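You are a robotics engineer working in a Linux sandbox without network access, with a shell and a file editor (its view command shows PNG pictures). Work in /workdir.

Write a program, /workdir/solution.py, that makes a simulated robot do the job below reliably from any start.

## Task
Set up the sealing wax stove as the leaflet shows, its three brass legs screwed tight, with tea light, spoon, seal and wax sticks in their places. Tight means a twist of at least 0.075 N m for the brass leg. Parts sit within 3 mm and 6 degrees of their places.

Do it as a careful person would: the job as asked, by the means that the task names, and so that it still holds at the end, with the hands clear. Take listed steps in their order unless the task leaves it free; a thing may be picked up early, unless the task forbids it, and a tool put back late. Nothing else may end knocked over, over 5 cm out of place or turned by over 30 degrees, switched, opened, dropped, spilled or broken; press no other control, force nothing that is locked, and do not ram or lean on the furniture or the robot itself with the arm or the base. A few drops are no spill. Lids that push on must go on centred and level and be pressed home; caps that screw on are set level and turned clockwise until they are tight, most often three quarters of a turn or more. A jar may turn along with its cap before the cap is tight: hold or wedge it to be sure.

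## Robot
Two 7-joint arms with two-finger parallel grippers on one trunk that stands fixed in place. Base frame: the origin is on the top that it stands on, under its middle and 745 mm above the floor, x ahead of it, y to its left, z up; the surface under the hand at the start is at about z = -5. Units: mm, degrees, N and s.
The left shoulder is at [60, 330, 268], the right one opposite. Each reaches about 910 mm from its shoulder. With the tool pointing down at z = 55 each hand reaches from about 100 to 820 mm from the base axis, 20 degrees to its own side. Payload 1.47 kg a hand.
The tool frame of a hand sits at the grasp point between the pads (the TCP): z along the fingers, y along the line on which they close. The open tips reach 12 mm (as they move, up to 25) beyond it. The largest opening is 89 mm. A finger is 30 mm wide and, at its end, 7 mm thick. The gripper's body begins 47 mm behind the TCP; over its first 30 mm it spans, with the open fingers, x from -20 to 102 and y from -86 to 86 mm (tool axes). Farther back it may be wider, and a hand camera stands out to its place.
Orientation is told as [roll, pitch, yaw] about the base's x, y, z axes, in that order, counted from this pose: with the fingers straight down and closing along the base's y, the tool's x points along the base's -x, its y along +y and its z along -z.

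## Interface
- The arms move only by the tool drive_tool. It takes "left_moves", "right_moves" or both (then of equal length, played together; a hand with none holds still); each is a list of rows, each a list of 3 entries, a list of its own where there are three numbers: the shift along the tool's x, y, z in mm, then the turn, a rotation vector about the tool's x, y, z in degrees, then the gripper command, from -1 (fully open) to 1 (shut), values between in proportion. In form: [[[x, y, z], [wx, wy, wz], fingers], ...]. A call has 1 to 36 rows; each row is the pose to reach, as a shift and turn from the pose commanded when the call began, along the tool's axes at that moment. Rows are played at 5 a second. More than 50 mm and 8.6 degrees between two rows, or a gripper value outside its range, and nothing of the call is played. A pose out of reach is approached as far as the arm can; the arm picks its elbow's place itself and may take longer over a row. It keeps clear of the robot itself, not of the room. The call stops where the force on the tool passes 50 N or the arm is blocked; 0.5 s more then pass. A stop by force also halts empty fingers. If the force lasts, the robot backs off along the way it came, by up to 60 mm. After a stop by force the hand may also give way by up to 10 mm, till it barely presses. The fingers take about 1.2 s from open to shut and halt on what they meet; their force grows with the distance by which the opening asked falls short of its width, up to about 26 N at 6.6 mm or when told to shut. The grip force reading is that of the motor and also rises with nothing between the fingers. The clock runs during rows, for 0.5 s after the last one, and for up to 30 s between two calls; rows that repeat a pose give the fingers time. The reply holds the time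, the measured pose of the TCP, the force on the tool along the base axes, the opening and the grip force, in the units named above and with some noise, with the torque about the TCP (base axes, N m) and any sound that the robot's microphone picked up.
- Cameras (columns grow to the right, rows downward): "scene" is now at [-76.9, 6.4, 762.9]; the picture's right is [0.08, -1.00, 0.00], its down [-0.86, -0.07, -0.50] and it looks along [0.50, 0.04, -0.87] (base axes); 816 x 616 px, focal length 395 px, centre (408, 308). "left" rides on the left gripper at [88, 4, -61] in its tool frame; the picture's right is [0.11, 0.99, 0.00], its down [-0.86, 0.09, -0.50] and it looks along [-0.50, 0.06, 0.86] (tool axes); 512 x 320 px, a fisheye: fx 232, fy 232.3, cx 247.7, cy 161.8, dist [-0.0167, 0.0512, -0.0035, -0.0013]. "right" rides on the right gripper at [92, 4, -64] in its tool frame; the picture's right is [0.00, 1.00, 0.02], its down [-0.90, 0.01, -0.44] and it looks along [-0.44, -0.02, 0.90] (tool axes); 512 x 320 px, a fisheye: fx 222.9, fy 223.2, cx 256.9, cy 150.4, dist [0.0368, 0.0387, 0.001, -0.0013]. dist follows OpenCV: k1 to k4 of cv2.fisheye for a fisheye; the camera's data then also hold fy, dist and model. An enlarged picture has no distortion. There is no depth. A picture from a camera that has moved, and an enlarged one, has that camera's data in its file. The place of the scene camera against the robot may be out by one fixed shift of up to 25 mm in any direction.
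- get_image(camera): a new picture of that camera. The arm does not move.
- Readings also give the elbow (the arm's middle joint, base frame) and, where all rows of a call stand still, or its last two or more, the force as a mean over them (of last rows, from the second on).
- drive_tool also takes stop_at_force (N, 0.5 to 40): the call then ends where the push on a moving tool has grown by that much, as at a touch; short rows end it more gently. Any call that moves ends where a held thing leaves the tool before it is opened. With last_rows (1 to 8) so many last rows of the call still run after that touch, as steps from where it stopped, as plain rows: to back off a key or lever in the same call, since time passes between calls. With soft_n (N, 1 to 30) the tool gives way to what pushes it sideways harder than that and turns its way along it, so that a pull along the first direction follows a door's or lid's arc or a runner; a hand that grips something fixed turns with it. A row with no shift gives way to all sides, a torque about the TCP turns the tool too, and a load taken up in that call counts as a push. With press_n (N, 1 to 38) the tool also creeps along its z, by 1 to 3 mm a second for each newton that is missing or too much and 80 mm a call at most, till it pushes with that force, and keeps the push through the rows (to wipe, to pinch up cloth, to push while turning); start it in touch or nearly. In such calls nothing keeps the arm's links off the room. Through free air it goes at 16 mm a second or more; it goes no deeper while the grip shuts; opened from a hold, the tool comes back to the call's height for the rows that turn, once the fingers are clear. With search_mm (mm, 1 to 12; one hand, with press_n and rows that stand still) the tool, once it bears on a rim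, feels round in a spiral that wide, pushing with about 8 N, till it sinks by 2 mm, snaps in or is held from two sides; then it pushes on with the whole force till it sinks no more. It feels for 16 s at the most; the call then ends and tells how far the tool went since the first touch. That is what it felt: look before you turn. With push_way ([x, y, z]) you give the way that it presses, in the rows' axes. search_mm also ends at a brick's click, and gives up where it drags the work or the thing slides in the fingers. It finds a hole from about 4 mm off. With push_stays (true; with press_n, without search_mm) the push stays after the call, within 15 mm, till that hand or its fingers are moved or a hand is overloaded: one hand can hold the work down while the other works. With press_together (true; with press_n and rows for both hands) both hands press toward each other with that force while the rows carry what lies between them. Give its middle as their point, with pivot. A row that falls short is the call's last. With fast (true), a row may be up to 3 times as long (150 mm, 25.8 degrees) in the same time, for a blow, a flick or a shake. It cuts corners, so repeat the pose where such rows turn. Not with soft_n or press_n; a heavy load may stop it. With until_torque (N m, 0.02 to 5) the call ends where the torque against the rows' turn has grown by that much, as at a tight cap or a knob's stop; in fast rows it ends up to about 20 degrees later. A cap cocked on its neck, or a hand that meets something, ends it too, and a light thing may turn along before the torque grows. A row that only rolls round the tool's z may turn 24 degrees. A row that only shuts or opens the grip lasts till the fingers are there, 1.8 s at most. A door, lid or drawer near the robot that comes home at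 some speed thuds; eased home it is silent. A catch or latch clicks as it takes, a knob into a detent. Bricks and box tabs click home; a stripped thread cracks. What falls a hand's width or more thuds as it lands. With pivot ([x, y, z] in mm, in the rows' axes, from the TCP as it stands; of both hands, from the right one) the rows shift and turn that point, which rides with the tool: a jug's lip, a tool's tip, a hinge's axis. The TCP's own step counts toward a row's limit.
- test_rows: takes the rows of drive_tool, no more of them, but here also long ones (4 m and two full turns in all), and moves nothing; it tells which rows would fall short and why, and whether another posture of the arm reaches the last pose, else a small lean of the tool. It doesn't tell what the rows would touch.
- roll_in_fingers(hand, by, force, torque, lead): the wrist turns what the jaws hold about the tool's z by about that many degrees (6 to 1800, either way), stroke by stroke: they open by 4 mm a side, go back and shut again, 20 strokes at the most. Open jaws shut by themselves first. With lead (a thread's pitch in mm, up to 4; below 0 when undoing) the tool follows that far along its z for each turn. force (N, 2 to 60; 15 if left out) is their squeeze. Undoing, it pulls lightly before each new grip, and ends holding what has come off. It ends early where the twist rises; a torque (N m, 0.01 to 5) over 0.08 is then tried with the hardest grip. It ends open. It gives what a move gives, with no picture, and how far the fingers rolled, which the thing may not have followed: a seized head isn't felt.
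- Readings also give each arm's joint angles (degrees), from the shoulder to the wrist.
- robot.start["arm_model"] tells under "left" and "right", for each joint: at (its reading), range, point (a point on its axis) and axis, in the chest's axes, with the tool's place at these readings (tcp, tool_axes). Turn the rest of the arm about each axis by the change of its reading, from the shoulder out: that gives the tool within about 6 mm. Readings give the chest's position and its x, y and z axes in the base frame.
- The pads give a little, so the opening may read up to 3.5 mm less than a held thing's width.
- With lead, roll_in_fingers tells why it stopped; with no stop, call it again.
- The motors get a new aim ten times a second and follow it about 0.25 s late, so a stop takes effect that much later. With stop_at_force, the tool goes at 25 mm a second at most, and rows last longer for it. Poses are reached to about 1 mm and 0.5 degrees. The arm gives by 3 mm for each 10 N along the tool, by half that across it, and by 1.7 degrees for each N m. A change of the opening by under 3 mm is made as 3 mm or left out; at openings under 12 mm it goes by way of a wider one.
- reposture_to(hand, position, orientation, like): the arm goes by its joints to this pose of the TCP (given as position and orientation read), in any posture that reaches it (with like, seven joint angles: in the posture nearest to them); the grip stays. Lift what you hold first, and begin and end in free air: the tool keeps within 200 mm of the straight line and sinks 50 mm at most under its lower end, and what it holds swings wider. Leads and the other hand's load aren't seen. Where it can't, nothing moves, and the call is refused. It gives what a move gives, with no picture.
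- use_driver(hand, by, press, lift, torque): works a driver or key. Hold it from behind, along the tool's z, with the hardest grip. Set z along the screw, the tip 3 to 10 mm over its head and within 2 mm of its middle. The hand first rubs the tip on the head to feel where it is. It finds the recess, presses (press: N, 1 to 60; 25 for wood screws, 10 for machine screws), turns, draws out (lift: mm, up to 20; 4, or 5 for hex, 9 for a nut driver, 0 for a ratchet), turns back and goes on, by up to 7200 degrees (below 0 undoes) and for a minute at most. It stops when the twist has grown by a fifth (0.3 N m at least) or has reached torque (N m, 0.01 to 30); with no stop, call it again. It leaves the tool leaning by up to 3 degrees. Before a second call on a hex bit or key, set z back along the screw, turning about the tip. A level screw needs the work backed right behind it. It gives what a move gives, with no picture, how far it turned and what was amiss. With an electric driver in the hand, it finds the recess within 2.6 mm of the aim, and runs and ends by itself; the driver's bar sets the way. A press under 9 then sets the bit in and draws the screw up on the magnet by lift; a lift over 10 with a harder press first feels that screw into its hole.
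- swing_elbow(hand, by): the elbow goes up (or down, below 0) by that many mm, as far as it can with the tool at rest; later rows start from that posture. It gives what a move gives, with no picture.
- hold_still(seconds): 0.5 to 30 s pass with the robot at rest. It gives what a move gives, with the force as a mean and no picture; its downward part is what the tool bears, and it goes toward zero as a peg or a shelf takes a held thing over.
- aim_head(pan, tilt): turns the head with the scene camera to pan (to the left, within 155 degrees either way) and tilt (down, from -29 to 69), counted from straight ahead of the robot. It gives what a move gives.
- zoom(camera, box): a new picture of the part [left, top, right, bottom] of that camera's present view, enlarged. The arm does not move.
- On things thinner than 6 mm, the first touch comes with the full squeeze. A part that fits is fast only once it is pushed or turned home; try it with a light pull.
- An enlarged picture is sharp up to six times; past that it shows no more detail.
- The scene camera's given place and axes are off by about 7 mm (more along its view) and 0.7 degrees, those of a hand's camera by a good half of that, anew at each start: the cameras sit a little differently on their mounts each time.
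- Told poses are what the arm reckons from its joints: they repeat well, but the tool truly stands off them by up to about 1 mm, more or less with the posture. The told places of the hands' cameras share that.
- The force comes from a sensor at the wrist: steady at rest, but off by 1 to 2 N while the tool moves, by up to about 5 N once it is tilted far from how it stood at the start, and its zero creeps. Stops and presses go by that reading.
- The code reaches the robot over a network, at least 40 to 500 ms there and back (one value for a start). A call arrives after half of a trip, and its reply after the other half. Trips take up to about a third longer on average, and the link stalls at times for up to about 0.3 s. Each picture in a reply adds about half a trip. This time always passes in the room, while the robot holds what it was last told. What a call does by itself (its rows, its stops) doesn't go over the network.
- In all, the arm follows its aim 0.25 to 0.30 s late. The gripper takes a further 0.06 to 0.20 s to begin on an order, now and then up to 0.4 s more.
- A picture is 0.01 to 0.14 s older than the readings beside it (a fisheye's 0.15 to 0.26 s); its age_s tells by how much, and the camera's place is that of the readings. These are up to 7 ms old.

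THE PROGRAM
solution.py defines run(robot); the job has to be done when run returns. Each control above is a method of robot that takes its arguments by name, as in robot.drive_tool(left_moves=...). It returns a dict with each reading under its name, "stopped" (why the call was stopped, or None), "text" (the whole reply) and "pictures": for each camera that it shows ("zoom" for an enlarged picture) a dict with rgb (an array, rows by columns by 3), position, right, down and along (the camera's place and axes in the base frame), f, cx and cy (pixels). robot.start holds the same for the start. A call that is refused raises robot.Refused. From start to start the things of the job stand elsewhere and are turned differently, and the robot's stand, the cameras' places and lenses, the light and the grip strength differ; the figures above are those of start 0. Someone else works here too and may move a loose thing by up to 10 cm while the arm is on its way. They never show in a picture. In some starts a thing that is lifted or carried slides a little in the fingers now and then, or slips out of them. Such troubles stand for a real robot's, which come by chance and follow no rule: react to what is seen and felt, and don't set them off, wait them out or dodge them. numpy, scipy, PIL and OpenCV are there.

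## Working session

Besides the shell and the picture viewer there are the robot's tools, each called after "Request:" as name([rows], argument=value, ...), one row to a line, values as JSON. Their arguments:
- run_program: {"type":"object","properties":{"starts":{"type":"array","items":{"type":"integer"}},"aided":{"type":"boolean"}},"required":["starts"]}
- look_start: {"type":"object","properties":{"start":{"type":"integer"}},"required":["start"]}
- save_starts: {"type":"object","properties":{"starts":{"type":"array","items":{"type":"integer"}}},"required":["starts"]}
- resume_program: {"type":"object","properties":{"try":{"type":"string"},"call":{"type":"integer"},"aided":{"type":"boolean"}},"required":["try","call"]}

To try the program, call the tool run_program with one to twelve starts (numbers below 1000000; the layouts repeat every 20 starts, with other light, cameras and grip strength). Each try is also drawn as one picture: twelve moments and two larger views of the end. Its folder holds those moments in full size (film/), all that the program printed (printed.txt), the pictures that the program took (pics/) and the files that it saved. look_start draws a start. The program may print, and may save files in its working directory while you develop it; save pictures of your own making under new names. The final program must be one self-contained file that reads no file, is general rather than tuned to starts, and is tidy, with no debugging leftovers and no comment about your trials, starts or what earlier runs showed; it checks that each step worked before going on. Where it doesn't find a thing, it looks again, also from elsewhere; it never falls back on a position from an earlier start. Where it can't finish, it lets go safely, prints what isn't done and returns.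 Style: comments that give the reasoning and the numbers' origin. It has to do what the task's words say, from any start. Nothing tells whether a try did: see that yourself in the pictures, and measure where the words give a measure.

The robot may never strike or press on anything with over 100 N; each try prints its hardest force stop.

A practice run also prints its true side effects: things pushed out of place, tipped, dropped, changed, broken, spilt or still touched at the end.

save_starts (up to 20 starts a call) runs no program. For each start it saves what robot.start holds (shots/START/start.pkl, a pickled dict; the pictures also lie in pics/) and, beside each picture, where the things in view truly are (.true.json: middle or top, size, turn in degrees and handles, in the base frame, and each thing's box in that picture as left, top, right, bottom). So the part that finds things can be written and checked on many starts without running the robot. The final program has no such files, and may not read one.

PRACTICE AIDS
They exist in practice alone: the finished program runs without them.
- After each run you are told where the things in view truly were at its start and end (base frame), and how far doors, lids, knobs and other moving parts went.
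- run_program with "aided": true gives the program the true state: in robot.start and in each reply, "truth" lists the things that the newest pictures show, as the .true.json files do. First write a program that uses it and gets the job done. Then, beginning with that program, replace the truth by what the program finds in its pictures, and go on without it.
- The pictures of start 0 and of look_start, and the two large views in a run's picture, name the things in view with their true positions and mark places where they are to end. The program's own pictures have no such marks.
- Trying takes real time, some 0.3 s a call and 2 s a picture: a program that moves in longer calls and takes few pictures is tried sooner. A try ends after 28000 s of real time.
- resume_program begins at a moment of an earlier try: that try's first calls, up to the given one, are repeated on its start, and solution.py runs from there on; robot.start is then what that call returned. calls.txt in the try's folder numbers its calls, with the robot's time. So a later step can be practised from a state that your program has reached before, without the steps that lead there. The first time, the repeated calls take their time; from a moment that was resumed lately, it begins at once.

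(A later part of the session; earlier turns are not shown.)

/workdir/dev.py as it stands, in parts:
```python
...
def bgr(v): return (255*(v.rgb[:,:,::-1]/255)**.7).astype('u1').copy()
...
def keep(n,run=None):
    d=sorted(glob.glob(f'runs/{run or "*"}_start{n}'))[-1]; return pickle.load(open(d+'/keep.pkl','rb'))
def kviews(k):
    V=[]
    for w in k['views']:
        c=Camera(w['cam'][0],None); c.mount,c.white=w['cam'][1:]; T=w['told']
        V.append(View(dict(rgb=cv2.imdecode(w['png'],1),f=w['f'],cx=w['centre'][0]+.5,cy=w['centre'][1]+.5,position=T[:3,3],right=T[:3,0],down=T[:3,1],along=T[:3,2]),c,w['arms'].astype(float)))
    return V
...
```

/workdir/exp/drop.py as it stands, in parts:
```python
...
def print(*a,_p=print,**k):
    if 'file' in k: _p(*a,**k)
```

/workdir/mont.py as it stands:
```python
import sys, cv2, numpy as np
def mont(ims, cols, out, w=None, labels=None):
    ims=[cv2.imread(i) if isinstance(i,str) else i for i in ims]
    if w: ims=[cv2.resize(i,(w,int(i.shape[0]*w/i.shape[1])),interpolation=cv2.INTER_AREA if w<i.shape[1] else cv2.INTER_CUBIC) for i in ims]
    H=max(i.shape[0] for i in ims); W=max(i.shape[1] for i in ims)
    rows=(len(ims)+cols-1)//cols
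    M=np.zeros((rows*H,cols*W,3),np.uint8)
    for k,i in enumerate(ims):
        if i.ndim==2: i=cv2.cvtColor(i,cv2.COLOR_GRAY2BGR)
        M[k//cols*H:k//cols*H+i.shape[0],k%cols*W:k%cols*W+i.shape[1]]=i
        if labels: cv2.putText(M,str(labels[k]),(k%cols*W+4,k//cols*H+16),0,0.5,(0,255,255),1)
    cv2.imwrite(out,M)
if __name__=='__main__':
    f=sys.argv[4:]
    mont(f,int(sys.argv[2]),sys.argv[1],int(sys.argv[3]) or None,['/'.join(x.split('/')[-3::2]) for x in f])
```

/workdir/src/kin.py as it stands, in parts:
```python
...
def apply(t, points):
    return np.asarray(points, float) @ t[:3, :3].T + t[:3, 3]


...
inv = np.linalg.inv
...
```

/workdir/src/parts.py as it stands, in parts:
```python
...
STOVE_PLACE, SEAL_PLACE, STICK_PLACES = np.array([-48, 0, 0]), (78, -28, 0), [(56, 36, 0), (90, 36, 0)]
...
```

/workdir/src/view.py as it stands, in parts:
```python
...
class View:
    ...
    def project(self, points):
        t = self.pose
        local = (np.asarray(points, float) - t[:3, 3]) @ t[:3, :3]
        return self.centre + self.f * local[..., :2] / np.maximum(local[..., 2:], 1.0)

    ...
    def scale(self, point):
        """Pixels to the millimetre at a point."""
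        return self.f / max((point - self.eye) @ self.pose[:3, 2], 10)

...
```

```bash
cd /workdir && cat src/view.py src/route.py src/room.py
```

```text
# A colour is (log red/green, log blue/green, log lightness), counted from the marble's white. Each material spans a
# range of these, in light and in the hand's shadow; brass also mirrors the green mat.
MATERIALS = {
    "brass": [(-0.75, 0.42), (-3.0, -0.7), (-3.0, 1.0)],
    "copper": [(0.38, 0.62), (-1.1, -0.35), (-2.2, 0.5)],
    "red wax": [(0.55, 2.0), (-0.5, 0.2), (-2.2, 0.2)],
    "blue wax": [(-0.9, 0.0), (0.17, 1.2), (-2.2, 0.2)],
    "white": [(-0.07, 0.07), (-0.16, 0.08), (-1.2, 0.6)],
    "dark wood": [(0.11, 0.36), (-0.36, 0.0), (-2.2, -0.6)],
    "light wood": [(0.17, 0.34), (-0.6, -0.22), (-1.6, 0.0)],
    "mat": [(-0.8, -0.22), (-0.4, 0.05), (-2.5, -0.3)],
    "any": [(-np.inf, np.inf)] * 3,
}
MATERIALS = {name: np.array(ranges, np.float32) for name, ranges in MATERIALS.items()}


def likeness(colours, material):
    """1 for colours within the material's range, falling off softly outside it."""
    beyond = np.maximum(np.maximum(material[..., 0] - colours, colours - material[..., 1]), 0)
    return np.exp(-(beyond**2) @ np.float32([0.08, 0.13, 0.25]) ** -2)


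def edginess(inner, outer, material):
    """From 0 to 1, how much two colours look like the inside and the outside of an edge of that material."""
    step = np.sqrt((inner - outer) ** 2 @ np.float32([1, 1, 0.3]))
    match = (0.2 + 0.8 * likeness(inner, material)) * (1 - 0.55 * likeness(outer, material))
    return step / (step + 0.15) * np.where(np.isinf(material[..., 0, 0]), 0.85, match)


class Camera:
    """What is found out about a camera: how it truly sits against its told pose, and what white looks like to it."""

    def __init__(self, name, picture):
        self.name, self.lens = name, picture
        self.mount = np.eye(4)
        self.white = np.full(3, np.log(170))

    def box(self, told, centre, radius):
        """The box in the plain picture that holds a ball, with the camera at the told pose."""
        middle = apply(inv(told @ self.mount), centre)
        local = middle + radius * rot(middle, np.arange(0, 360, 30)) @ unit(np.cross(middle, Y))
        flat = local[:, :2] / np.maximum(local[:, 2:], 1.0)
        if self.lens.get("model") == "fisheye":
            tangent = np.linalg.norm(flat, axis=1, keepdims=True)
            angle = np.arctan(tangent)
            flat = flat / tangent * angle * np.polyval(np.r_[self.lens["dist"][::-1], 1], angle**2)
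        pixels = flat * self.lens["f"] + [self.lens["cx"], self.lens["cy"]]
        size = np.array(self.lens["rgb"].shape[1::-1])
        span = np.clip(np.ptp(pixels, axis=0), 104, size)  # a smaller box would be enlarged past its sharpness
        low = np.clip((pixels.min(0) + pixels.max(0) - span) / 2, 0, size - span)
        return [int(v) for v in np.r_[low, low + span]]


class View:
    """A picture without distortion, with its camera's told pose and the spheres of the arms that may hide things."""

    def __init__(self, picture, camera, arms=np.zeros((0, 4))):
        self.rgb, self.camera, self.arms = picture["rgb"], camera, arms
        self.f, self.centre = picture["f"], np.array([picture["cx"], picture["cy"]]) - 0.5
        self.told = camera_pose(picture)
        self.plain = cv2.GaussianBlur(self.rgb.astype(np.float32), (0, 0), 0.8) + 6  # the offset quiets dark grain
        self.balance()

    def balance(self):
        """Logarithms make a colour's ratios the same in light and in shadow."""
        r, g, b = cv2.split(np.log(self.plain) - self.camera.white.astype(np.float32))
        self.colours = cv2.merge([r - g, b - g, np.maximum(np.maximum(r, g), b)])

    @property
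    def pose(self):
        return self.told @ self.camera.mount

    @property
    def eye(self):
        return self.pose[:3, 3]

    def project(self, points):
        t = self.pose
        local = (np.asarray(points, float) - t[:3, 3]) @ t[:3, :3]
        return self.centre + self.f * local[..., :2] / np.maximum(local[..., 2:], 1.0)

    def on_level(self, pixels, height):
        flat = (np.asarray(pixels, float) - self.centre) / self.f
        rays = np.concatenate([flat, np.ones_like(flat[..., :1])], -1) @ self.pose[:3, :3].T
        return self.eye + rays * (height - self.eye[2]) / np.minimum(rays[..., 2:], -1e-3)

    def inside(self, pixels, border=2):
        return ((pixels >= border) & (pixels < np.array(self.rgb.shape[1::-1]) - 1 - border)).all(-1)

    def scale(self, point):
        """Pixels to the millimetre at a point."""
        return self.f / max((point - self.eye) @ self.pose[:3, 2], 10)

    def sees(self, points, solids=()):
        """Which points lie in the picture with no arm and none of the solids in front of them."""
        return self.inside(self.project(points), 4) & in_sight(self.eye, points, self.arms, solids)

    def edges(self, pixels, inward, materials, reach):
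        """The best edge within reach of each pixel, along its normal: (pixels, edginess).

        The materials pick the edge. The plain colours then place it, as logarithms would shift a blurred edge
        toward its darker side.
        """
        def across(image, half):
            return sample(image, pixels[:, None] + inward[:, None] * np.linspace(-half, half, 4 * half + 1)[:, None])

        reach = int(np.clip(reach, 2, 90))
        offsets = np.linspace(-reach, reach, 4 * reach + 1)
        colours = across(self.colours, reach + 2)
        values = edginess(colours[:, 8:], colours[:, :-8], materials[:, None])
        best = (values * (1 - 0.4 * (offsets / reach) ** 2)).argmax(1)
        pixels = pixels + inward * offsets[best, None]
        plain = across(self.plain, 4)
        profile = np.einsum("nmc,nc->nm", plain, plain[:, -4:].mean(1) - plain[:, :4].mean(1))
        rise = np.maximum(profile[:, 2:] - profile[:, :-2], 1e-3) ** 3
        pixels = pixels + inward * (rise @ np.linspace(-3.5, 3.5, 15) / rise.sum(1))[:, None]
        return pixels, values[np.arange(len(best)), best]


def in_sight(eye, points, spheres, solids=()):
    """Which points have neither a sphere nor a solid between them and the eye."""
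    rays, centres = points - eye, spheres[:, :3] - eye
    ahead = unit(rays) @ centres.T
    along = np.clip(ahead, 0, np.linalg.norm(rays, axis=1)[:, None])
    covered = (centres**2).sum(1) - 2 * along * ahead + along**2 < spheres[:, 3] ** 2
    covered &= np.linalg.norm(centres, axis=1) > spheres[:, 3] + 20  # not by the camera's own housing
    steps = np.r_[2:30:2, 30:130:5, 130:900:15]
    probes = points[:, None] - unit(rays)[:, None] * steps[steps < np.linalg.norm(rays[0]) * 0.8][:, None]
    return ~covered.any(1) & (gaps(as_spheres(probes), solids, 1.0) > 0).all(1)


def sample(image, pixels):
    """The image's values at pixels (n, m, 2), between the pixel centres too."""
    return cv2.remap(image, pixels.astype(np.float32), None, cv2.INTER_LINEAR, borderMode=cv2.BORDER_REPLICATE)


def camera_pose(picture):
    axes = np.array([picture["right"], picture["down"], picture["along"]]).T
    return pose(picture["position"], Rotation.from_matrix(axes).as_matrix())


def outline(thing, view, at, count):
    """The edges that the view would show of a thing at a pose: (its own points, inward normals, materials).

    They are the border of its convex pieces taken together, and the whole border of each mark and hole.
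    """
    figures, from_above = [], unit(view.eye - apply(at, thing.middle)) @ at[:3, 2] > 0.3
    for material, points in thing.pieces + thing.marks * int(from_above) + thing.holes:
        pixels = view.project(apply(at, points))
        k = cv2.convexHull(pixels.astype(np.float32), returnPoints=False)[:, 0]
        k = np.r_[k, k[0]]
        sides = np.diff(pixels[k], axis=0) + 1e-9
        way = np.r_[0, np.cumsum(np.linalg.norm(sides, axis=1))]
        figures.append((material, points[k], pixels[k[:-1]], unit(sides) @ [[0, 1], [-1, 0]], way))
    spacing = sum(figure[4][-1] for figure in figures) / count
    found = []
    for i, (material, points, _, inward, way) in enumerate(figures):
        stops = np.arange(spacing / 2, way[-1], spacing)
        points = np.stack([np.interp(stops, way, column) for column in points.T], 1)
        pixels, keep = view.project(apply(at, points)), np.ones(len(stops), bool)
        for j, (_, _, corners, normals, _) in enumerate(figures[:len(thing.pieces)]):
            if j != i < len(thing.pieces):
                keep &= (pixels @ normals.T - (corners * normals).sum(1)).min(1) < -1
        sign = 1 if i < len(figures) - len(thing.holes) else -1
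        found.append((points[keep], sign * inward[np.searchsorted(way, stops[keep]) - 1],
                      np.tile(MATERIALS[material], (keep.sum(), 1, 1))))
    return [np.concatenate(column) for column in zip(*found)]


def rate(thing, view, at, shifts, slack, solids=None):
    """How well the thing's edges show, give or take slack mm, at a pose moved by each of the shifts.

    Given solids, edges that they or the arms hide count only a little against it.
    """
    points, inward, materials = outline(thing, view, at, 70 if np.size(shifts) > 3 else thing.detail)
    points = apply(at, points)
    seen = np.ones(len(points), bool) if solids is None else view.sees(points, solids)
    pixels = view.project(points + np.reshape(shifts, (-1, 1, 3)))
    step = inward * max(slack * view.scale(points[0]), 2.0)
    values = edginess(sample(view.colours, pixels + step), sample(view.colours, pixels - step), materials)
    return (values * view.inside(pixels)) @ seen / (0.8 * seen.sum() + 0.2 * len(seen))


def align(arrange, spread, reaches, solids=()):
    """Find the numbers x, about spread from zero, for which the edges of things best meet those in the pictures.

    arrange(x) gives a list of (thing, view, pose). Each round looks for edges within the next reach (mm) and takes
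    a few Gauss-Newton steps in which stray edges count ever less.
    """
    x, spread = np.zeros(len(spread)), np.array(spread, float)
    for reach in reaches:
        sightings = []
        for thing, view, at in arrange(x):
            points, inward, materials = outline(thing, view, at, thing.detail)
            world = apply(at, points)
            scale = view.scale(world.mean(0))
            pixels, values = view.edges(view.project(world), inward, materials, reach * scale)
            weights = np.sqrt(np.clip(2 * values - 0.16, 0, 1) * view.sees(world, solids))
            sightings.append((points, pixels, inward / max(0.6, reach * scale / 5), weights))
        trust = np.concatenate([sighting[3] for sighting in sightings])

        def misfits(numbers):
            return np.concatenate([((view.project(apply(at, points)) - pixels) * inward).sum(1) for
                                   (_, view, at), (points, pixels, inward, _) in zip(arrange(numbers), sightings)])

        slope = np.array([misfits(x + nudge) - misfits(x - nudge) for nudge in np.eye(len(x)) * 0.005]).T * 100
        for _ in range(4):
            now = misfits(x)
            weights = 0.4 * trust / np.sqrt(1 + now**2)  # neighbouring edge points err together, hence the 0.4
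            x = x - np.linalg.lstsq(np.r_[slope * weights[:, None], np.diag(1 / spread)],
                                    np.r_[now * weights, x / spread], rcond=None)[0]
    arrange(x)
    return x


def fit(thing, views, at, spread, solids=(), reaches=(4, 2.5, 1.5, 1), axes=np.eye(3)):
    """The thing's pose near at; spread tells how far it may shift along and turn about the axes.

    An arm stands a little off its told pose, differently in each posture, so each of several views may stray.
    """
    def moved(x):
        middle = apply(at, thing.middle)
        return pose(middle + axes @ x[:3], from_rotvec(axes @ x[3:6])) @ shifted(at, -middle)

    def arrange(x):
        return [(thing, view, shifted(moved(x), view.told[:3, :2] @ stray))
                for view, stray in zip(views, x[6:].reshape(-1, 2))]

    strays = [0.4 if len(views) > 1 else 0.001] * 2 * len(views)
    return moved(align(arrange, list(spread) + strays, reaches, solids))


LINK_MARGIN = 14.0  # the links' spheres are good to about 10 mm, and the arm lands a few degrees off a posture asked
OWN_MARGIN = 28.0  # below this the robot, which keeps clear of itself, may refuse; after setbacks that is risked
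TRAVEL_MARGIN = 22.0  # a part seen by the scene camera alone may be 12 mm off, and moves cut corners
REST = np.array([0.0, -25, 0, 125, 0, 80, 0])  # hand high and straight ahead of its shoulder, beside the board
STRIDE = np.array([35, 35, 35, 35, 45, 45, 120])  # the most that each joint turns in one call


class Route:
    """A way through free air for an arm and its load, from its present posture to a goal."""

    def __init__(self, arm, goal):
        self.arm, self.chain, self.ends = arm, arm.chain, np.array([arm.q, goal])
        self.shape, self.solids, self.other = arm.shape(), arm.bench.solids(), arm.other.spheres()
        self.short = np.minimum(self.room(self.ends) - 0.5, 0)

    def room(self, q):
        """For postures q, what is to spare round the links, round the hand, and in the lean of a load that spills."""
        tool, held = self.chain.forward(q), self.arm.held
        level = tool[:, 2, :3] @ self.arm.grip[:3, 2] if held and held.spills else np.ones(len(q))
        return np.stack([self.arm.link_room(q, self.shape, self.solids, self.other),
                         gaps(carried(tool, self.shape), self.solids).min(1) - TRAVEL_MARGIN,
                         100 * (level - np.cos(np.radians(20)))], 1)

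    def free(self, a, b):
        """Whether the straight run in joint space is clear. An end may itself be tight: near it, no tighter will do."""
        q = np.linspace(a, b, int(np.abs((b - a) * [1, 1, 1, 1, 0.6, 0.6, 0.3]).max() / 1.5) + 2)
        nearness = np.clip(1.2 - np.linalg.norm((q[:, None] - self.ends)[..., :6], axis=-1) / 25, 0, 1)
        return bool((self.room(q) >= (nearness[..., None] * self.short).min(1)).all())

    def low_ways(self):
        """Ways that keep a load low, as it may fall: the hand turns as in joint space while the load goes straight."""
        run = np.linspace(*self.ends, max(int(1.5 * np.abs(np.diff(self.ends, axis=0) / STRIDE).max()) + 2, 5))
        tools = self.chain.forward(run)
        places = (tools @ self.arm.grip)[:, :3, 3]
        shifts = np.linspace(places[0], places[-1], len(run)) - places
        for lift, ahead in product((0, 35, 70, 110), (0, 70, 140)):
            options = [self.chain.postures(shifted(tool, shift + lift * Z + ahead * X), 3.0)
                       for tool, shift in zip(tools[1:-1], shifts[1:-1])]
            stops = [nearest(q[None], postures)[0] for q, postures in zip(run[1:-1], options) if len(postures)]
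            yield [self.ends[0], *stops, self.ends[1]]

    def detour(self):
        """A way found by growing a random tree from each end, with its short cuts taken."""
        rng = self.arm.bench.rng
        low = np.maximum(np.minimum(self.ends.min(0), REST) - 35, self.chain.low + 8)
        high = np.minimum(np.maximum(self.ends.max(0), REST) + 35, self.chain.high - 8)
        trees = [[[end]] for end in self.ends]
        for i in range(400):
            q = rng.uniform(low, high)
            if i % 3 < 2:  # mostly postures with the hand high and pointing down
                q[1:6] = REST[1:6] + rng.uniform(-20, 25) * np.array([1, 0, -1, 0, 0])
                q[[3, 5]] += rng.uniform(-10, 15) * np.array([1, -1])
            met = []
            for tree in trees:
                branch = min(tree, key=lambda b: np.linalg.norm((b[-1] - q)[:6]))
                if self.free(branch[-1], q):
                    tree.append(branch + [q])
                    met.append(tree[-1])
                elif self.free(branch[-1], 0.7 * branch[-1] + 0.3 * q):
                    tree.append(branch + [0.7 * branch[-1] + 0.3 * q])
            if len(met) == 2:
                way, kept = met[0] + met[1][-2::-1], [0]
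                while kept[-1] < len(way) - 1:
                    at = kept[-1]
                    kept.append(next(j for j in range(len(way) - 1, at, -1) if j == at + 1 or self.free(way[at], way[j])))
                return [way[j] for j in kept]
        raise Trouble(f"no clear way for the {self.arm.hand} arm")

    def stops(self):
        """The postures on the way, both ends included, a stride apart at most."""
        for way in chain_of(self.low_ways() if self.arm.held else [], [list(self.ends)]):
            if all(map(self.free, way, way[1:])):
                break
        else:
            way = self.detour()
        return way[:1] + [q for a, b in zip(way, way[1:])
                          for q in np.linspace(a, b, int(np.abs((b - a) / STRIDE).max()) + 2)[1:]]

    def reposture(self, q, target):
        """Go to the next stop by the joints, which keeps the elbow on the plan; gives whether that was done.

        In a tight or nearly singular posture reposture_to may pick a quite different one, so it is not asked there.
        """
        arm, run = self.arm, np.linspace(self.arm.q, q, 12)
        hand = hand_spheres(arm.opening)
        body = np.concatenate([arm_spheres(self.chain, run, 1), carried(self.chain.forward(run), hand)], 1)
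        room = min(arm.own_room(run, hand, self.other).min(), gaps(body, MAST + FEET).min())
        if room < OWN_MARGIN + 10 or abs(q[1]) < 7 or abs(q[5]) < 10 or not self.free(arm.q, q):
            return False
        try:
            arm.move("reposture_to", target, hand=arm.hand, position=target[:3, 3].tolist(),
                     orientation=orientation_of(target[:3, :3]).tolist(), like=q.tolist())
        except Refusal:
            return False
        return True

    def glide(self, last, q, target):
        """Go to the next stop by drive_tool, if the elbow stays clear that way too; gives whether that was done."""
        track = [*self.chain.forward(np.linspace(last, q, min(int(np.abs(q - last).sum() / 6) + 3, 36)))[1:], target]
        room = self.arm.follow(self.arm.q[None], track[::-5][::-1], self.shape, self.solids, self.other)[0]
        if room[0] < self.short[:, 0].min() - LINK_MARGIN / 2:
            return False
        self.arm.play(track)
        return True

    def take(self, end):
        """Go along the way to the tool pose end; gives False as soon as the arm cannot keep to it."""
        stops = self.stops()
        for last, q in zip(stops, stops[1:]):
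            target = end if q is stops[-1] else self.chain.forward(q)
            strayed = np.abs((self.arm.q - last) / STRIDE)[3:6].max() > 1
            if strayed or not (self.reposture(q, target) or self.glide(last, q, target)):
                return False
            if self.arm.bench.readings["stopped"]:
                raise Trouble(f"the {self.arm.hand} arm was stopped on its way")
            if np.linalg.norm((self.arm.measured() - target)[:3, 3]) > 4:
                return False
        return True


class Solid:
    """A box, or with round_=True a cylinder along z, that lies between two corners in some frame."""

    def __init__(self, frame, low, high, round_=False):
        low, high = np.array(low, float), np.array(high, float)
        self.frame, self.half, self.round = frame @ pose((low + high) / 2), (high - low) / 2, round_
        self.extent = np.abs(self.frame[:3, :3]) @ self.half
        self.top = self.frame[2, 3] + self.extent[2]

    def distance(self, points):
        local = (points - self.frame[:3, 3]) @ self.frame[:3, :3]
        if self.round:
            out = np.stack([np.hypot(local[..., 0], local[..., 1]), np.abs(local[..., 2])], -1) - self.half[1:]
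        else:
            out = np.abs(local) - self.half
        return np.linalg.norm(np.maximum(out, 0), axis=-1) + np.minimum(out.max(-1), 0)


def drum(frame, radius, bottom, top, at=(0, 0)):
    return Solid(frame, (at[0] - radius, at[1] - radius, bottom), (at[0] + radius, at[1] + radius, top), True)


FAR = 40.0  # more room than this counts as free


def gaps(spheres, solids, far=FAR):
    """For each sphere (..., 4), its distance to the nearest solid, or far at most."""
    flat = spheres.reshape(-1, 4)
    least = np.full(len(flat), far)
    low, high = (flat[:, :3] - flat[:, 3:] - far).T.copy(), (flat[:, :3] + flat[:, 3:] + far).T.copy()
    lowest, highest = low.min(1), high.max(1)
    for solid in solids:
        a, b = solid.frame[:3, 3] - solid.extent, solid.frame[:3, 3] + solid.extent
        if (lowest > b).any() or (highest < a).any():
            continue
        near = np.flatnonzero(((low < b[:, None]) & (high > a[:, None])).all(0))
        if len(near):
            least[near] = np.minimum(least[near], solid.distance(flat[near, :3]) - flat[near, 3])
    return least.reshape(spheres.shape[:-1])


def sphere_gap(a, b):
    """The least distance between two sets of spheres, (..., n, 4) and (..., m, 4)."""
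    a, b = a.astype(np.float32), b.astype(np.float32)
    p, q = a[..., :3], b[..., :3]
    square = (p * p).sum(-1)[..., None] + (q * q).sum(-1)[..., None, :] - 2 * p @ np.swapaxes(q, -1, -2)
    return (np.sqrt(np.abs(square)) - a[..., 3:] - b[..., None, :, 3]).min((-1, -2))


# The robot's fixed parts, as the hand cameras show them: the camera mast's foot, neck, cross block and leaning
# pole, the head, and the arms' foot plates and flanges.
MAST = [
    drum(pose(), 56, -15, 58), drum(pose(), 36, 58, 90), Solid(pose(), (-128, -30, 88), (78, 30, 112)),
    drum(pose((-12, 0, 110), rot(Y, -14)), 22, 0, 680), Solid(pose(), (-220, -70, 700), (-50, 70, 840)),
]
FEET = [solid for y in (-330, 330) for solid in (
    Solid(pose((60, y, 0)), (-75, -75, -15), (75, 75, 2)), drum(pose(), 64, 0, 14, (60, y)))]


def walls(board):
    """The corner of the room in which the bench stands, round the middle of the project board's top.

    The board is fixed on the bench: the side wall is 615 mm to its right, the back wall 370 mm behind it, with a
    shelf high up. The leaflet leans back by 30 degrees from 166 mm behind; it may stand further to either side.
    """
    return [
        Solid(board, (612, -2000, -100), (900, 600, 2000)), Solid(board, (-2000, 365, -100), (900, 600, 2000)),
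        Solid(board, (-700, 120, 620), (900, 600, 2000)),
        Solid(board @ pose((0, 166, -12), rot(X, -28)), (-300, 0, -100), (300, 200, 305)),
    ]
```

```bash
cd /workdir && cat dev.py show.py x14.py; sed -n 1,58p src/body.py; ls runs | tail -30
```

```text
import os; os.environ["OMP_NUM_THREADS"]=os.environ["OPENBLAS_NUM_THREADS"]="1"
import os
for f in 'kin body room route arm view parts calib bench job'.split():
    if os.path.exists(f'src/{f}.py'): exec(compile(open(f'src/{f}.py').read(),f'src/{f}.py','exec'))
import pickle,glob,re,sys,time
from mont import mont
np.set_printoptions(precision=2,suppress=True,linewidth=190)
def load(n): return pickle.load(open(glob.glob(f'runs/00[678]_start{100+n}/data.pkl')[0],'rb'))
def truth(d): return {t['name']:t for t in d['start']['truth']}
def dots(im,px,col=(0,0,255),k=1,r=None):
    for p in np.reshape(px,(-1,2)):
        if np.abs(p).max()<5000: cv2.circle(im,(int(round((p[0]+.5)*k-.5)),int(round((p[1]+.5)*k-.5))),(0 if k==1 else 1) if r is None else r,col,-1)
    return im
def bgr(v): return (255*(v.rgb[:,:,::-1]/255)**.7).astype('u1').copy()
CAL=pickle.load(open('calib.pkl','rb'))
def views(n,d=None):
    d=d or load(n); c=CAL[n]; cams={k:Camera(k,d['start']['pictures'][k]) for k in c['M']}
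    for k in cams: cams[k].mount=c['M'][k]; cams[k].white=c['W'][k]
    ch={h:Chain(d['start'],h) for h in('left','right')}; V=[]
    for p in d['pics']:
        r=p['readings']
        sp=np.concatenate([np.r_[arm_spheres(ch[h],np.array(r[h+'_joint angles'])),carried(pose(r[h+'_position'],axes_of(r[h+'_orientation'])),hand_spheres(r[h+'_grip_width']))] for h in ch])
        v=View(p['pic'],cams[p['cam']],sp); v.tag=p['tag']; v.cam=p['cam']; v.truth=p['truth']; V.append(v)
    return d,c,V
def kit(s): return {'brass leg':Leg('leg',s),'tea light':TeaLight('tea',s),'wooden stove ring':Ring('ring',s),'melting spoon':Spoon('spoon',s),'seal stamp':Seal('seal',s),'red wax stick':Stick('red',s),'blue wax stick':Stick('blue',s)}
def fixed(c):
    b=Base('base',c['s']); b.pose=c['F']; o=Board('board',c['s']); o.pose=c['F']
    return b,o,[o.solids()[0],o.solids()[-1],b.solids()[0]],MAST+FEET+walls(c['F']@pose([0,20*c['s'],-22*c['s']]))+b.solids()+o.solids()
def draw(t,v,at,solids=(),w=300):
    p,_,_=outline(t,v,at,110); p=apply(at,p); ok=v.sees(p,solids); px=v.project(p)
    c=(px.min(0)+px.max(0))/2; h=np.ptp(px,axis=0).max()*.65; k=w/2/h
    im=cv2.warpAffine(bgr(v),np.array([[k,0,w/2-k*c[0]],[0,k,w/2-k*c[1]]]),(w,w),flags=cv2.INTER_CUBIC)
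    q=(px-c)*k+w/2; dots(im,q[ok],(255,255,0),r=1); dots(im,q[~ok],(255,0,255),r=1); return im
def mid(t): return Z*8*t.scale if isinstance(t,TeaLight) else t.middle
def resid(t,v,at,solids):
    p,n,m=outline(t,v,at,300); w=apply(at,p); px=v.project(w); k=v.f/((w-v.eye)@v.pose[:3,2])
    e,val=v.edges(px,n,m,1.2*k.mean()); ok=(val>.3)&v.sees(w,solids)
    return np.c_[p/t.scale,-((e-px)*n).sum(1)/k][ok]
def note(*a): pass
judge=trace=note
def keep(n,run=None):
    d=sorted(glob.glob(f'runs/{run or "*"}_start{n}'))[-1]; return pickle.load(open(d+'/keep.pkl','rb'))
def kviews(k):
    V=[]
    for w in k['views']:
        c=Camera(w['cam'][0],None); c.mount,c.white=w['cam'][1:]; T=w['told']
        V.append(View(dict(rgb=cv2.imdecode(w['png'],1),f=w['f'],cx=w['centre'][0]+.5,cy=w['centre'][1]+.5,position=T[:3,3],right=T[:3,0],down=T[:3,1],along=T[:3,2]),c,w['arms'].astype(float)))
    return V
class FakeRobot:
    def __init__(s,start): s.start=start
_ST={}
def kbench(k):
    if not _ST: _ST.update(load(0)['start'])
    b=Bench(FakeRobot(_ST)); b.readings.update(k['readings']); b.lay_out(k['base'],k['s']); b.things=unpack(b.base)
    for t,p,d in zip(b.things,k['poses'],k['done']): t.pose,t.done=p,d
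    for a,g in zip(b.arms,k['grips']): a.grip=g; a.aim=a.measured()
    return b,b.things[k['i']]
import json
def zooms(n,run=None,K=None):
    """all zoom pictures of a run as (number, lazy view), with the mounts kept in keep.pkl; hands told apart by log"""
    d=sorted(glob.glob(f'runs/{run or "*"}_start{n}'))[-1]; cams={}
    for k in (K or keep(n,run)):
        for w in k['views']: cams[w['cam'][0]]=w['cam'][1:]
    calls=[int(l.split()[0]) for l in open(d+'/calls.txt') if re.match(r'\d+ .* s zoom',l)]
    hands={int(m[1]):m[2] for l in open(d+'/log.txt') if (m:=re.match(r'\s+(\d+) \w+ ([lr]) ',l))}
    out=[]
    for c,f in zip(calls,sorted(glob.glob(d+'/pics/*_zoom.json'),key=lambda f:int(f.split('/')[-1].split('_')[0]))):
        j=json.load(open(f)); name='scene' if j['position'][2]>700 else dict(l='left',r='right')[hands[max(k for k in hands if k<c)]]
        def mk(j=j,f=f,name=name):
            cam=Camera(name,None); cam.mount,cam.white=cams[name]; return View(dict(j,rgb=cv2.imread(f[:-4]+'png')[:,:,::-1].copy()),cam)
        out.append((c,name,j,mk))
    return out
import pickle,sys,re,glob,cv2
from mont import mont
ims=[]
for r in sys.argv[1].split(','):
    S=pickle.load(open(sorted(glob.glob(f'runs/*_start{r}'))[-1]+'/shots.pkl','rb'))
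    ims+=[cv2.imdecode(j,1) for i,(t,row) in enumerate(S) if re.search(sys.argv[2],f'[{i}] {t}') for j in row]
c=int(sys.argv[3]) if len(sys.argv)>3 else 6
mont(ims[:48],c,'pics/m.png',min(300,1600//c))
import re,sys,glob
for f in sorted(glob.glob('runs/%s_start*/log.txt'%sys.argv[1])):
    out=[]; on=False
    for l in open(f):
        if not l.startswith('#'): continue
        n=l.split()[0][1:]
        if 'DROP' in l: out.append('\n  %s DROP %s:'%(n,re.search(r'DROP (.*?) \[',l)[1])); on=True
        elif 'TROUBLE' in l:
            t=re.sub(r'the (brass leg|tea light|stove ring|spoon|seal|\w+ wax stick)','',l.split('TROUBLE')[1].strip()).strip()
            if not (t=='slipped' and out and out[-1].endswith(':')): out.append('!'+t[:22]+('' if on else '(%s %s)'%(n,l.split()[3])))
        elif re.search('SKIP|CRASH|GIVING',l): out.append(l.split()[1]); on=False
        elif on and (m:=re.match(r'#\d+ \[(\d+)\] (found|perched|locate|seated|near) (\w+).*? (\d\.\d\d) .* tilt (\S+)(?: err \[(.*)\] tt (\S+))?',l)):
            e=max(abs(float(x)) for x in m[6].split()) if m[6] else -1
            if m[2]=='seated' and float(m[4])>.33 and e<2.5: out.append('OK'); on=False
            elif m[2]!='near': out.append('%s%s%s/e%.0f/t%.0f,%s'%(m[2][0].upper(),m[1],m[4][1:],e,float(m[5]),m[7]))
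        elif on and ' pick ' in l: out.append('pick')
        elif on and 'twist' in l: out.append('OK'); on=False
    print(f[14:17],'\n'.join(s[:430] for s in ' '.join(out).split('\n')))


def beads(a, b, radius, gap=None):
    """Spheres [x, y, z, radius] in a row from a to b."""
    a, b = np.array(a, float), np.array(b, float)
    n = int(np.ceil(np.linalg.norm(b - a) / (gap or radius))) + 1
    return as_spheres(np.linspace(a, b, n), radius)


def as_spheres(points, radius=0.0):
    points = np.asarray(points, float)
    return np.concatenate([points, np.full_like(points[..., :1], radius)], -1)


# The right arm at zero as spheres round its shoulder, by link; the left arm is its mirror image. The joints' places
# are those of arm_model, the radii and the housings that bulge to one side were measured in the scene picture.
LINK_SPHERES = {
    0: np.r_[beads((0, 0, -215), (0, 0, 0), 50), beads((0, 40, 0), (0, 90, 0), 52)],
    1: np.r_[beads((0, 100, 40), (0, 95, 90), 44), beads((0, 60, 110), (0, 0, 125), 50), [[0, 0, 175, 48]]],
    2: beads((10, 0, 215), (52, 0, 293), 50),
    3: np.r_[beads((52, -40, 293), (52, -90, 293), 50), beads((30, -95, 320), (-25, -92, 385), 44),
             beads((-25, -45, 385), (-25, 0, 385), 48), [[-25, 0, 440, 44]]],
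    4: np.r_[beads((-25, 0, 490), (-25, -5, 535), 42), beads((-25, -45, 560), (-25, -65, 635), 40)],
    5: np.r_[beads((-25, 0, 635), (-101, 0, 635), 44), [[-101, 0, 670, 42]]],
}


def tip_reach(opening):
    """How far the finger tips stand beyond the TCP: they swing on 55 mm links, 12 mm when open, 25 at most."""
    return np.sqrt(55.0**2 - (opening / 2 - 9) ** 2) - 29.9


@lru_cache(200)
def hand_spheres(opening):
    """The gripper as spheres in the tool frame: finger plates with their ribs, knuckles, body and camera."""
    tip, half = tip_reach(opening), opening / 2
    side = [beads((-12.5, half + 3.5, z), (12.5, half + 3.5, z), 3.5, 6.3) for z in (tip - 3.5, tip - 9)]
    side += [beads((x, half + 3.5, tip - 15), (x, half + 3.5, tip - 38), 3.5, 6) for x in (-12.5, 12.5)]
    side += [beads((0, half + 7, tip - 14), (0, half + 7, tip - 36), 7)]
    side += [beads((x, half + 12, tip - 47), (x, half + 26, tip - 61), 11) for x in (-6, 6)]
    side += [[[0, 42 + 0.7 * half, -55 - 0.3 * half, 15], [0, 45 + 0.3 * half, -80, 14]]]
    side += [beads((x, 8, -60), (x, 36, -60), 14) for x in (-7, 7)] + [[[0, 26, -80, 29], [0, 18, -108, 36]]]
    side = np.concatenate(side + [beads((-42, 6, -90), (-42, 6, -110), 17)])  # the box on the gripper's back
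    middle = [beads((0, 0, -135), (0, 0, -185), 41), [[0, -44, -157, 14], [0, 44, -157, 14]],
              [[96, 3, -75, 25]], beads((40, 0, -108), (80, 3, -85), 10, 16)]
    return np.concatenate([side, side * [1, -1, 1, 1]] + middle)


def carried(moves, spheres):
    """Spheres (n, 4) moved by each of the transforms (..., 4, 4)."""
    centres = spheres[:, :3] @ np.swapaxes(moves[..., :3, :3], -1, -2) + moves[..., None, :3, 3]
    return np.concatenate([centres, np.broadcast_to(spheres[:, 3:], centres.shape[:-1] + (1,))], -1)


def arm_spheres(chain, q, first=0):
    moves = chain.links(q)
    mirror, shoulder = [1, chain.axis[0][2], 1, 1], np.r_[chain.point[0], 0]
    return np.concatenate([carried(moves[i], s * mirror + shoulder) for i, s in LINK_SPHERES.items() if i >= first], -2)
019_start136
019_start139
020_start220
020_start222
020_start224
020_start225
020_start228
020_start229
020_start231
020_start232
020_start234
020_start235
020_start237
020_start238
022_start234
023_start234
024_start234
025_start234
026_start241
026_start243
026_start246
026_start247
026_start250
026_start253
026_start256
026_start259
026_start260
026_start262
026_start265
026_start271
```

```bash
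cd /workdir && python x14.py 026 | cut -c1-330 | head -90
```

```text
241 
  166 DROP brass leg: F26.79/e1/t90,90 L27.76/e1/t92,90 pick L30.75/e0/t0,0 pick OK 
  479 DROP tea light: P47.57/e28/t8,180 L48.49/e1/t0,180 F49.59/e1/t0,180 L50.00/e1/t0,180 P51.50/e1/t5,180 L52.00/e1/t5,180 P53.58/e28/t14,180 L54.49/e1/t0,180 P55.58/e28/t10,180 L56.39/e1/t0,180 !does not show clearly P57.56/e28/t16,180 L58.00/e28/t16,180 P59.49/e1/t2,180 L60.00/e1/t2,180 P61.60/e28/t22,180 L62.49/e1/t0,180 P6
  902 DROP spoon: P74.57/e1/t47,46 L75.56/e2/t46,46 pick !no clear way for the r F81.66/e1/t8,8 L82.71/e2/t9,8 pick OK 
  1128 DROP red wax stick: F92.75/e2/t111,111 L93.82/e0/t110,111 pick L96.75/e0/t90,90 pick !slipped F98.87/e1/t0,180 L99.67/e3/t0,180 pick OK 
  1287 DROP blue wax stick: F105.82/e0/t90,90 L106.76/e1/t90,90 pick !no clear way for the l L110.78/e0/t90,90 pick L113.65/e0/t0,180 pick OK
243 
  236 DROP brass leg: F29.62/e1/t90,90 L30.60/e1/t88,90 pick L33.65/e0/t0,0 pick OK 
  524 DROP stove ring: P48.55/e0/t62,63 L49.56/e1/t61,63 L50.67/e1/t0,0 pick L53.58/e1/t61,63 !no hand can bring  to  L54.57/e1/t62,63 !no hand can bring  to  L55.52/e1/t62,63 !no hand can bring  to  L56.48/e2/t62,63 !no hand can bring  to  L57.52/e0/t62,63 SKIP !no hand can bring  to (665 hand) !is nowhere to be seen(871 spoon)
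  1032 DROP seal: F71.74/e1/t90,90 L72.73/e0/t90,90 pick !no clear way for the l L76.73/e1/t90,90 pick L79.74/e1/t0,0 pick OK 
  1310 DROP red wax stick: F85.63/e21/t0,0 L86.32/e37/t93,0 F87.67/e32/t90,0 L88.54/e0/t0,0 L89.47/e9/t1,0 pick !is no longer where it  F91.63/e21/t0,0 L92.66/e0/t0,0 pick 
  1385 DROP blue wax stick: F94.75/e0/t0,0 L95.67/e0/t0,0 pick OK
246 !is no longer where it (90 brass) 
  162 DROP brass leg: F26.81/e1/t90,90 L27.84/e0/t90,90 pick L30.82/e1/t91,90 pick !slipped F32.83/e1/t0,0 L33.79/e1/t0,0 pick !slipped F35.83/e0/t0,0 L36.79/e1/t0,0 pick OK !slipped(458 brass) 
  596 DROP tea light: P56.49/e2/t17,165 L57.48/e2/t15,165 P58.50/e3/t15,165 L59.25/e44/t60,165 P60.50/e3/t13,165 L61.00/e3/t13,165 P62.45/e3/t14,165 L63.48/e2/t15,165 P64.50/e2/t13,165 L65.36/e2/t15,165 !does not show clearly P66.44/e2/t14,165 L67.35/e1/t15,165 P68.52/e2/t18,165 L69.34/e1/t15,165 P70.49/e3/t17,165 L71.49/e2/t16,
  1061 DROP spoon: P83.65/e0/t10,9 L84.58/e0/t10,9 pick OK 
  1178 DROP seal: F90.67/e0/t0,0 L91.69/e0/t0,0 pick OK
247 
  520 DROP spoon: P49.62/e0/t49,48 L50.57/e1/t48,48 pick L53.78/e2/t9,8 pick OK 
  662 DROP seal: F59.83/e1/t90,90 L60.71/e1/t91,90 pick L63.78/e1/t0,0 pick OK
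250 
  256 DROP brass leg: P32.53/e1/t0,0 L33.54/e0/t0,0 pick OK 
  463 DROP tea light: P44.52/e1/t2,180 L45.41/e0/t0,180 P46.55/e1/t3,180 L47.00/e1/t3,180 P48.51/e1/t3,180 L49.41/e0/t0,180 P50.49/e2/t5,180 L51.42/e0/t0,180 P52.51/e1/t2,180 L53.40/e0/t0,180 !does not show clearly P54.53/e1/t4,180 L55.00/e1/t4,180 P56.52/e0/t4,180 L57.00/e0/t4,180 P58.48/e2/t2,180 L59.00/e2/t2,180 P60.55/e1/t2,
  910 DROP spoon: P71.60/e7/t4,173 L72.62/e48/t8,173 L73.56/e6/t4,173 L74.54/e6/t5,173 pick S77.48/e7/t0,174 L78.62/e1/t0,0 pick OK
253 
  323 DROP brass leg: P35.53/e2/t7,0 L36.55/e1/t0,0 pick OK 
  438 DROP tea light: P41.50/e1/t2,0 L42.41/e1/t0,0 P43.52/e1/t2,0 L44.48/e1/t0,0 P45.50/e0/t3,0 L46.46/e0/t1,0 P47.50/e0/t2,0 L48.42/e1/t1,0 P49.51/e1/t2,0 L50.42/e1/t0,0 !does not show clearly P51.49/e0/t2,0 L52.41/e1/t1,0 P53.48/e0/t2,0 L54.00/e0/t2,0 P55.50/e0/t2,0 L56.44/e1/t1,0 P57.49/e0/t2,0 L58.30/e126/t40,0 P59.51/e0/t2
  849 DROP stove ring: F64.49/e9/t15,16 L65.55/e1/t15,16 pick !is stuck L67.56/e1/t15,16 pick !is stuck L69.56/e1/t16,16 pick !is stuck L71.54/e1/t15,16 pick OK 
  1089 DROP seal: F81.81/e1/t90,90 L82.71/e1/t90,90 pick !no clear way for the l L86.75/e1/t90,90 pick !is no longer where it  L88.74/e0/t90,90 L89.77/e0/t90,90 pick L92.74/e0/t0,0 pick OK 
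  1332 DROP blue wax stick: F102.67/e1/t90,90 L103.76/e0/t90,90 !no hand can bring  to  L104.74/e0/t90,90 !no hand can bring  to  L105.68/e0/t90,90 !no hand can bring  to  L106.70/e0/t90,90 !no hand can bring  to  L107.70/e0/t90,90 SKIP !no hand can bring  to (1408 hand)
256 !the right arm does not(106 right) !the right arm does not(346 right) !slipped(376 brass) !the right arm does not(398 right) !slipped(531 tea) !slipped(564 tea) !does not show clearly(744 tea) SKIP !does not show clearly(942 tea) 
  1029 DROP spoon: P77.57/e0/t23,23 L78.59/e0/t23,23 pick OK 
  1185 DROP red wax stick: F88.82/e2/t86,90 L89.73/e1/t90,90 pick L92.72/e1/t90,90 pick !is no longer where it  F94.89/e0/t90,90 L95.70/e0/t0,0 pick 
  1281 DROP blue wax stick: F97.73/e22/t0,1 L98.59/e1/t1,1 pick OK !the right arm does not(1364 right)
259 
  385 DROP tea light: P38.55/e25/t89,0 L39.28/e35/t15,0 P40.47/e2/t4,0 L41.38/e1/t1,0 P42.54/e25/t90,0 L43.24/e27/t21,0 P44.47/e1/t4,0 L45.38/e1/t2,0 P46.54/e25/t89,0 L47.28/e35/t14,0 !does not show clearly P48.53/e26/t87,0 L49.36/e1/t1,0 P50.49/e24/t32,0 L51.40/e0/t0,0 P52.50/e1/t4,0 L53.42/e1/t0,0 P54.48/e0/t4,0 L55.38/e1/t0,0
  792 DROP stove ring: P61.56/e1/t0,0 L62.57/e1/t0,0 pick OK 
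  997 DROP spoon: P68.63/e0/t1,0 L69.67/e1/t1,0 pick OK
260 !slipped(197 brass) !slipped(240 brass) !is no longer where it (676 red) !slipped(748 red) 
  783 DROP red wax stick: F71.82/e22/t0,0 L72.51/e3/t1,0 pick OK
262 
  228 DROP brass leg: F29.78/e7/t85,90 L30.77/e0/t90,90 L31.57/e1/t0,0 pick L34.79/e1/t89,90 L35.79/e1/t1,0 pick L38.78/e1/t90,90 !no hand can bring  to  L39.81/e0/t91,90 pick L42.73/e1/t0,0 pick OK !no hand can bring  to (452 hand) !no hand can bring  to (464 hand) !no hand can bring  to (475 hand) SKIP !no hand can bring  to (
  525 DROP tea light: P52.53/e1/t4,0 L53.32/e28/t17,0 P54.51/e1/t4,0 L55.26/e27/t17,0 P56.52/e1/t4,0 L57.00/e1/t4,0 P58.52/e0/t4,0 L59.00/e0/t4,0 P60.52/e1/t4,0 L61.00/e1/t4,0 !does not show clearly P62.49/e1/t5,0 L63.40/e1/t1,0 P64.52/e1/t4,0 L65.39/e1/t1,0 P66.50/e1/t3,0 L67.37/e1/t1,0 P68.50/e1/t3,0 L69.00/e1/t3,0 P70.50/e1/t
  930 DROP stove ring: F75.64/e1/t0,180 L76.66/e1/t0,180 pick S79.22/e4/t7,143 S80.20/e4/t7,143 S81.21/e3/t10,143 L82.58/e0/t36,143 pick L85.65/e1/t0,180 pick S88.18/e10/t5,142 S89.18/e10/t6,142 S90.24/e4/t14,142 L91.59/e1/t37,142 pick L94.68/e1/t0,180 pick S97.22/e5/t8,142 S98.20/e5/t8,142 S99.21/e4/t10,142 L100.59/e1/t38,142 p
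265 
  128 DROP brass leg: F23.61/e1/t0,0 L24.59/e0/t0,0 pick OK 
  407 DROP tea light: P41.51/e9/t61,90 L42.00/e9/t61,90 P43.51/e8/t23,90 L44.00/e8/t23,90 P45.50/e9/t25,90 L46.29/e37/t12,90 P47.52/e11/t25,90 L48.00/e11/t25,90 P49.50/e9/t63,90 L50.00/e9/t63,90 !does not show clearly P51.51/e10/t23,90 L52.32/e11/t25,90 P53.51/e7/t36,90 L54.34/e19/t37,90 P55.47/e7/t27,90 L56.00/e7/t27,90 P57.55/
  802 DROP stove ring: P64.52/e0/t10,11 L65.55/e1/t11,11 pick OK 
  915 DROP spoon: F71.53/e63/t11,39 L72.65/e1/t39,39 L73.72/e1/t39,39 L74.78/e1/t0,0 pick L77.62/e1/t37,39 L78.80/e1/t0,0 pick L81.70/e1/t38,39 !no hand can bring  to  L82.66/e1/t39,39 !no hand can bring  to  L83.65/e1/t38,39 !no hand can bring  to  L84.65/e1/t39,39 !no hand can bring  to  L85.66/e0/t38,39 SKIP !no hand can brin
  1118 DROP seal: F89.70/e0/t90,91 L90.69/e2/t91,91 pick L93.73/e1/t0,0 pick !does not go into its s L101.70/e1/t0,0 pick !does not go into its s L111.73/e0/t0,0 pick !does not go into its s L122.77/e1/t0,0 pick OK 
  1688 DROP red wax stick: CRASH
271 
  429 DROP stove ring: P42.51/e1/t0,0 L43.54/e1/t0,0 pick OK 
  541 DROP spoon: F49.58/e3/t8,173 L50.62/e9/t19,173 L51.59/e0/t0,0 pick L54.65/e10/t28,173 !no hand can bring  to  L55.57/e10/t35,173 !no hand can bring  to  L56.66/e11/t33,173 !no hand can bring  to  L57.63/e10/t32,173 !no hand can bring  to  L58.54/e11/t29,173 SKIP !no hand can bring  to (683 hand) 
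  711 DROP seal: F62.67/e1/t0,0 L63.61/e1/t0,0 pick OK
```

```bash
cd /workdir && for r in 013 014 015 016 017 018 019 020; do for f in runs/${r}_start*/log.txt; do [ -f $f ] && grep -H "slipped" $f | grep TROUBLE | sed 's/runs.//; s/.log.txt//' | cut -c1-70; done; done | awk '{k=$1; sub(/:.*/,"",k); $1=""; $2=""; a[k]=a[k] "|" $0} END{for(k in a) print k, a[k]}' | sed 's/  the //g; s/ slipped//g' | sort | head -60
```

```text
014_start121 |brass leg out of the fingers|brass leg out of the fingers|brass leg out of the fingers|stove ring out of the fingers|stove ring out of the fingers
014_start133 |brass leg out of the fingers|spoon out of the fingers|spoon out of the fingers
014_start136 |brass leg out of the fingers
014_start139 |brass leg out of the fingers|brass leg out of the fingers|brass leg out of the fingers
019_start121 |brass leg|stove ring
019_start124 |brass leg|blue wax stick
019_start127 |spoon|seal
019_start128 |brass leg|seal
019_start136 |brass leg|stove ring
019_start139 |stove ring
020_start222 |stove ring|red wax stick
020_start224 |brass leg|spoon
020_start225 |brass leg|spoon
020_start229 |seal|blue wax stick
020_start232 |brass leg
020_start234 |brass leg
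020_start237 |seal
```

```bash
cd /workdir && cat > y1.py <<'E'
from dev import *
ims=[]
for n,idx in ((241,(48,50)),(246,(57,)),(250,(45,47)),(253,(42,54)),(259,(41,)),(262,(57,)),(265,(42,44))):
    K=keep(n,'026')
    for i in idx:
        k=K[i]; V=kviews(k); c=np.array(k['truth']['centre'])
        for v in V:
            m=v.project(c); w=260; kk=w/2/(38*v.scale(c))
            im=cv2.warpAffine(bgr(v),np.array([[kk,0,w/2-kk*m[0]],[0,kk,w/2-kk*m[1]]]),(w,w),flags=cv2.INTER_CUBIC)
            cv2.putText(im,f"{n} {i} t{k['truth']['tilt']}",(3,14),0,.5,(0,255,255)); ims.append(im)
        print(n,i,apply(inv(k['base']),c)/k['s']-STOVE_PLACE,k['truth']['tilt'])
mont(ims,6,'pics/m.png',260)
E
python y1.py
```

```text
241 48 [-10.53  30.16   7.3 ] 180
241 50 [-10.53  30.16   7.3 ] 180
246 57 [1.69 0.03 5.72] 165
250 45 [-7.96  9.99  7.68] 180
250 47 [-7.96  9.99  7.68] 180
253 42 [-12.15 -14.41   7.76] 0
253 54 [-12.19 -14.41   7.76] 0
259 41 [27.33 -6.16  7.65] 0
262 57 [18.87 -0.85  7.8 ] 0
265 42 [-0.92  0.05 11.98] 90
265 44 [-0.92  0.05 11.98] 90
```

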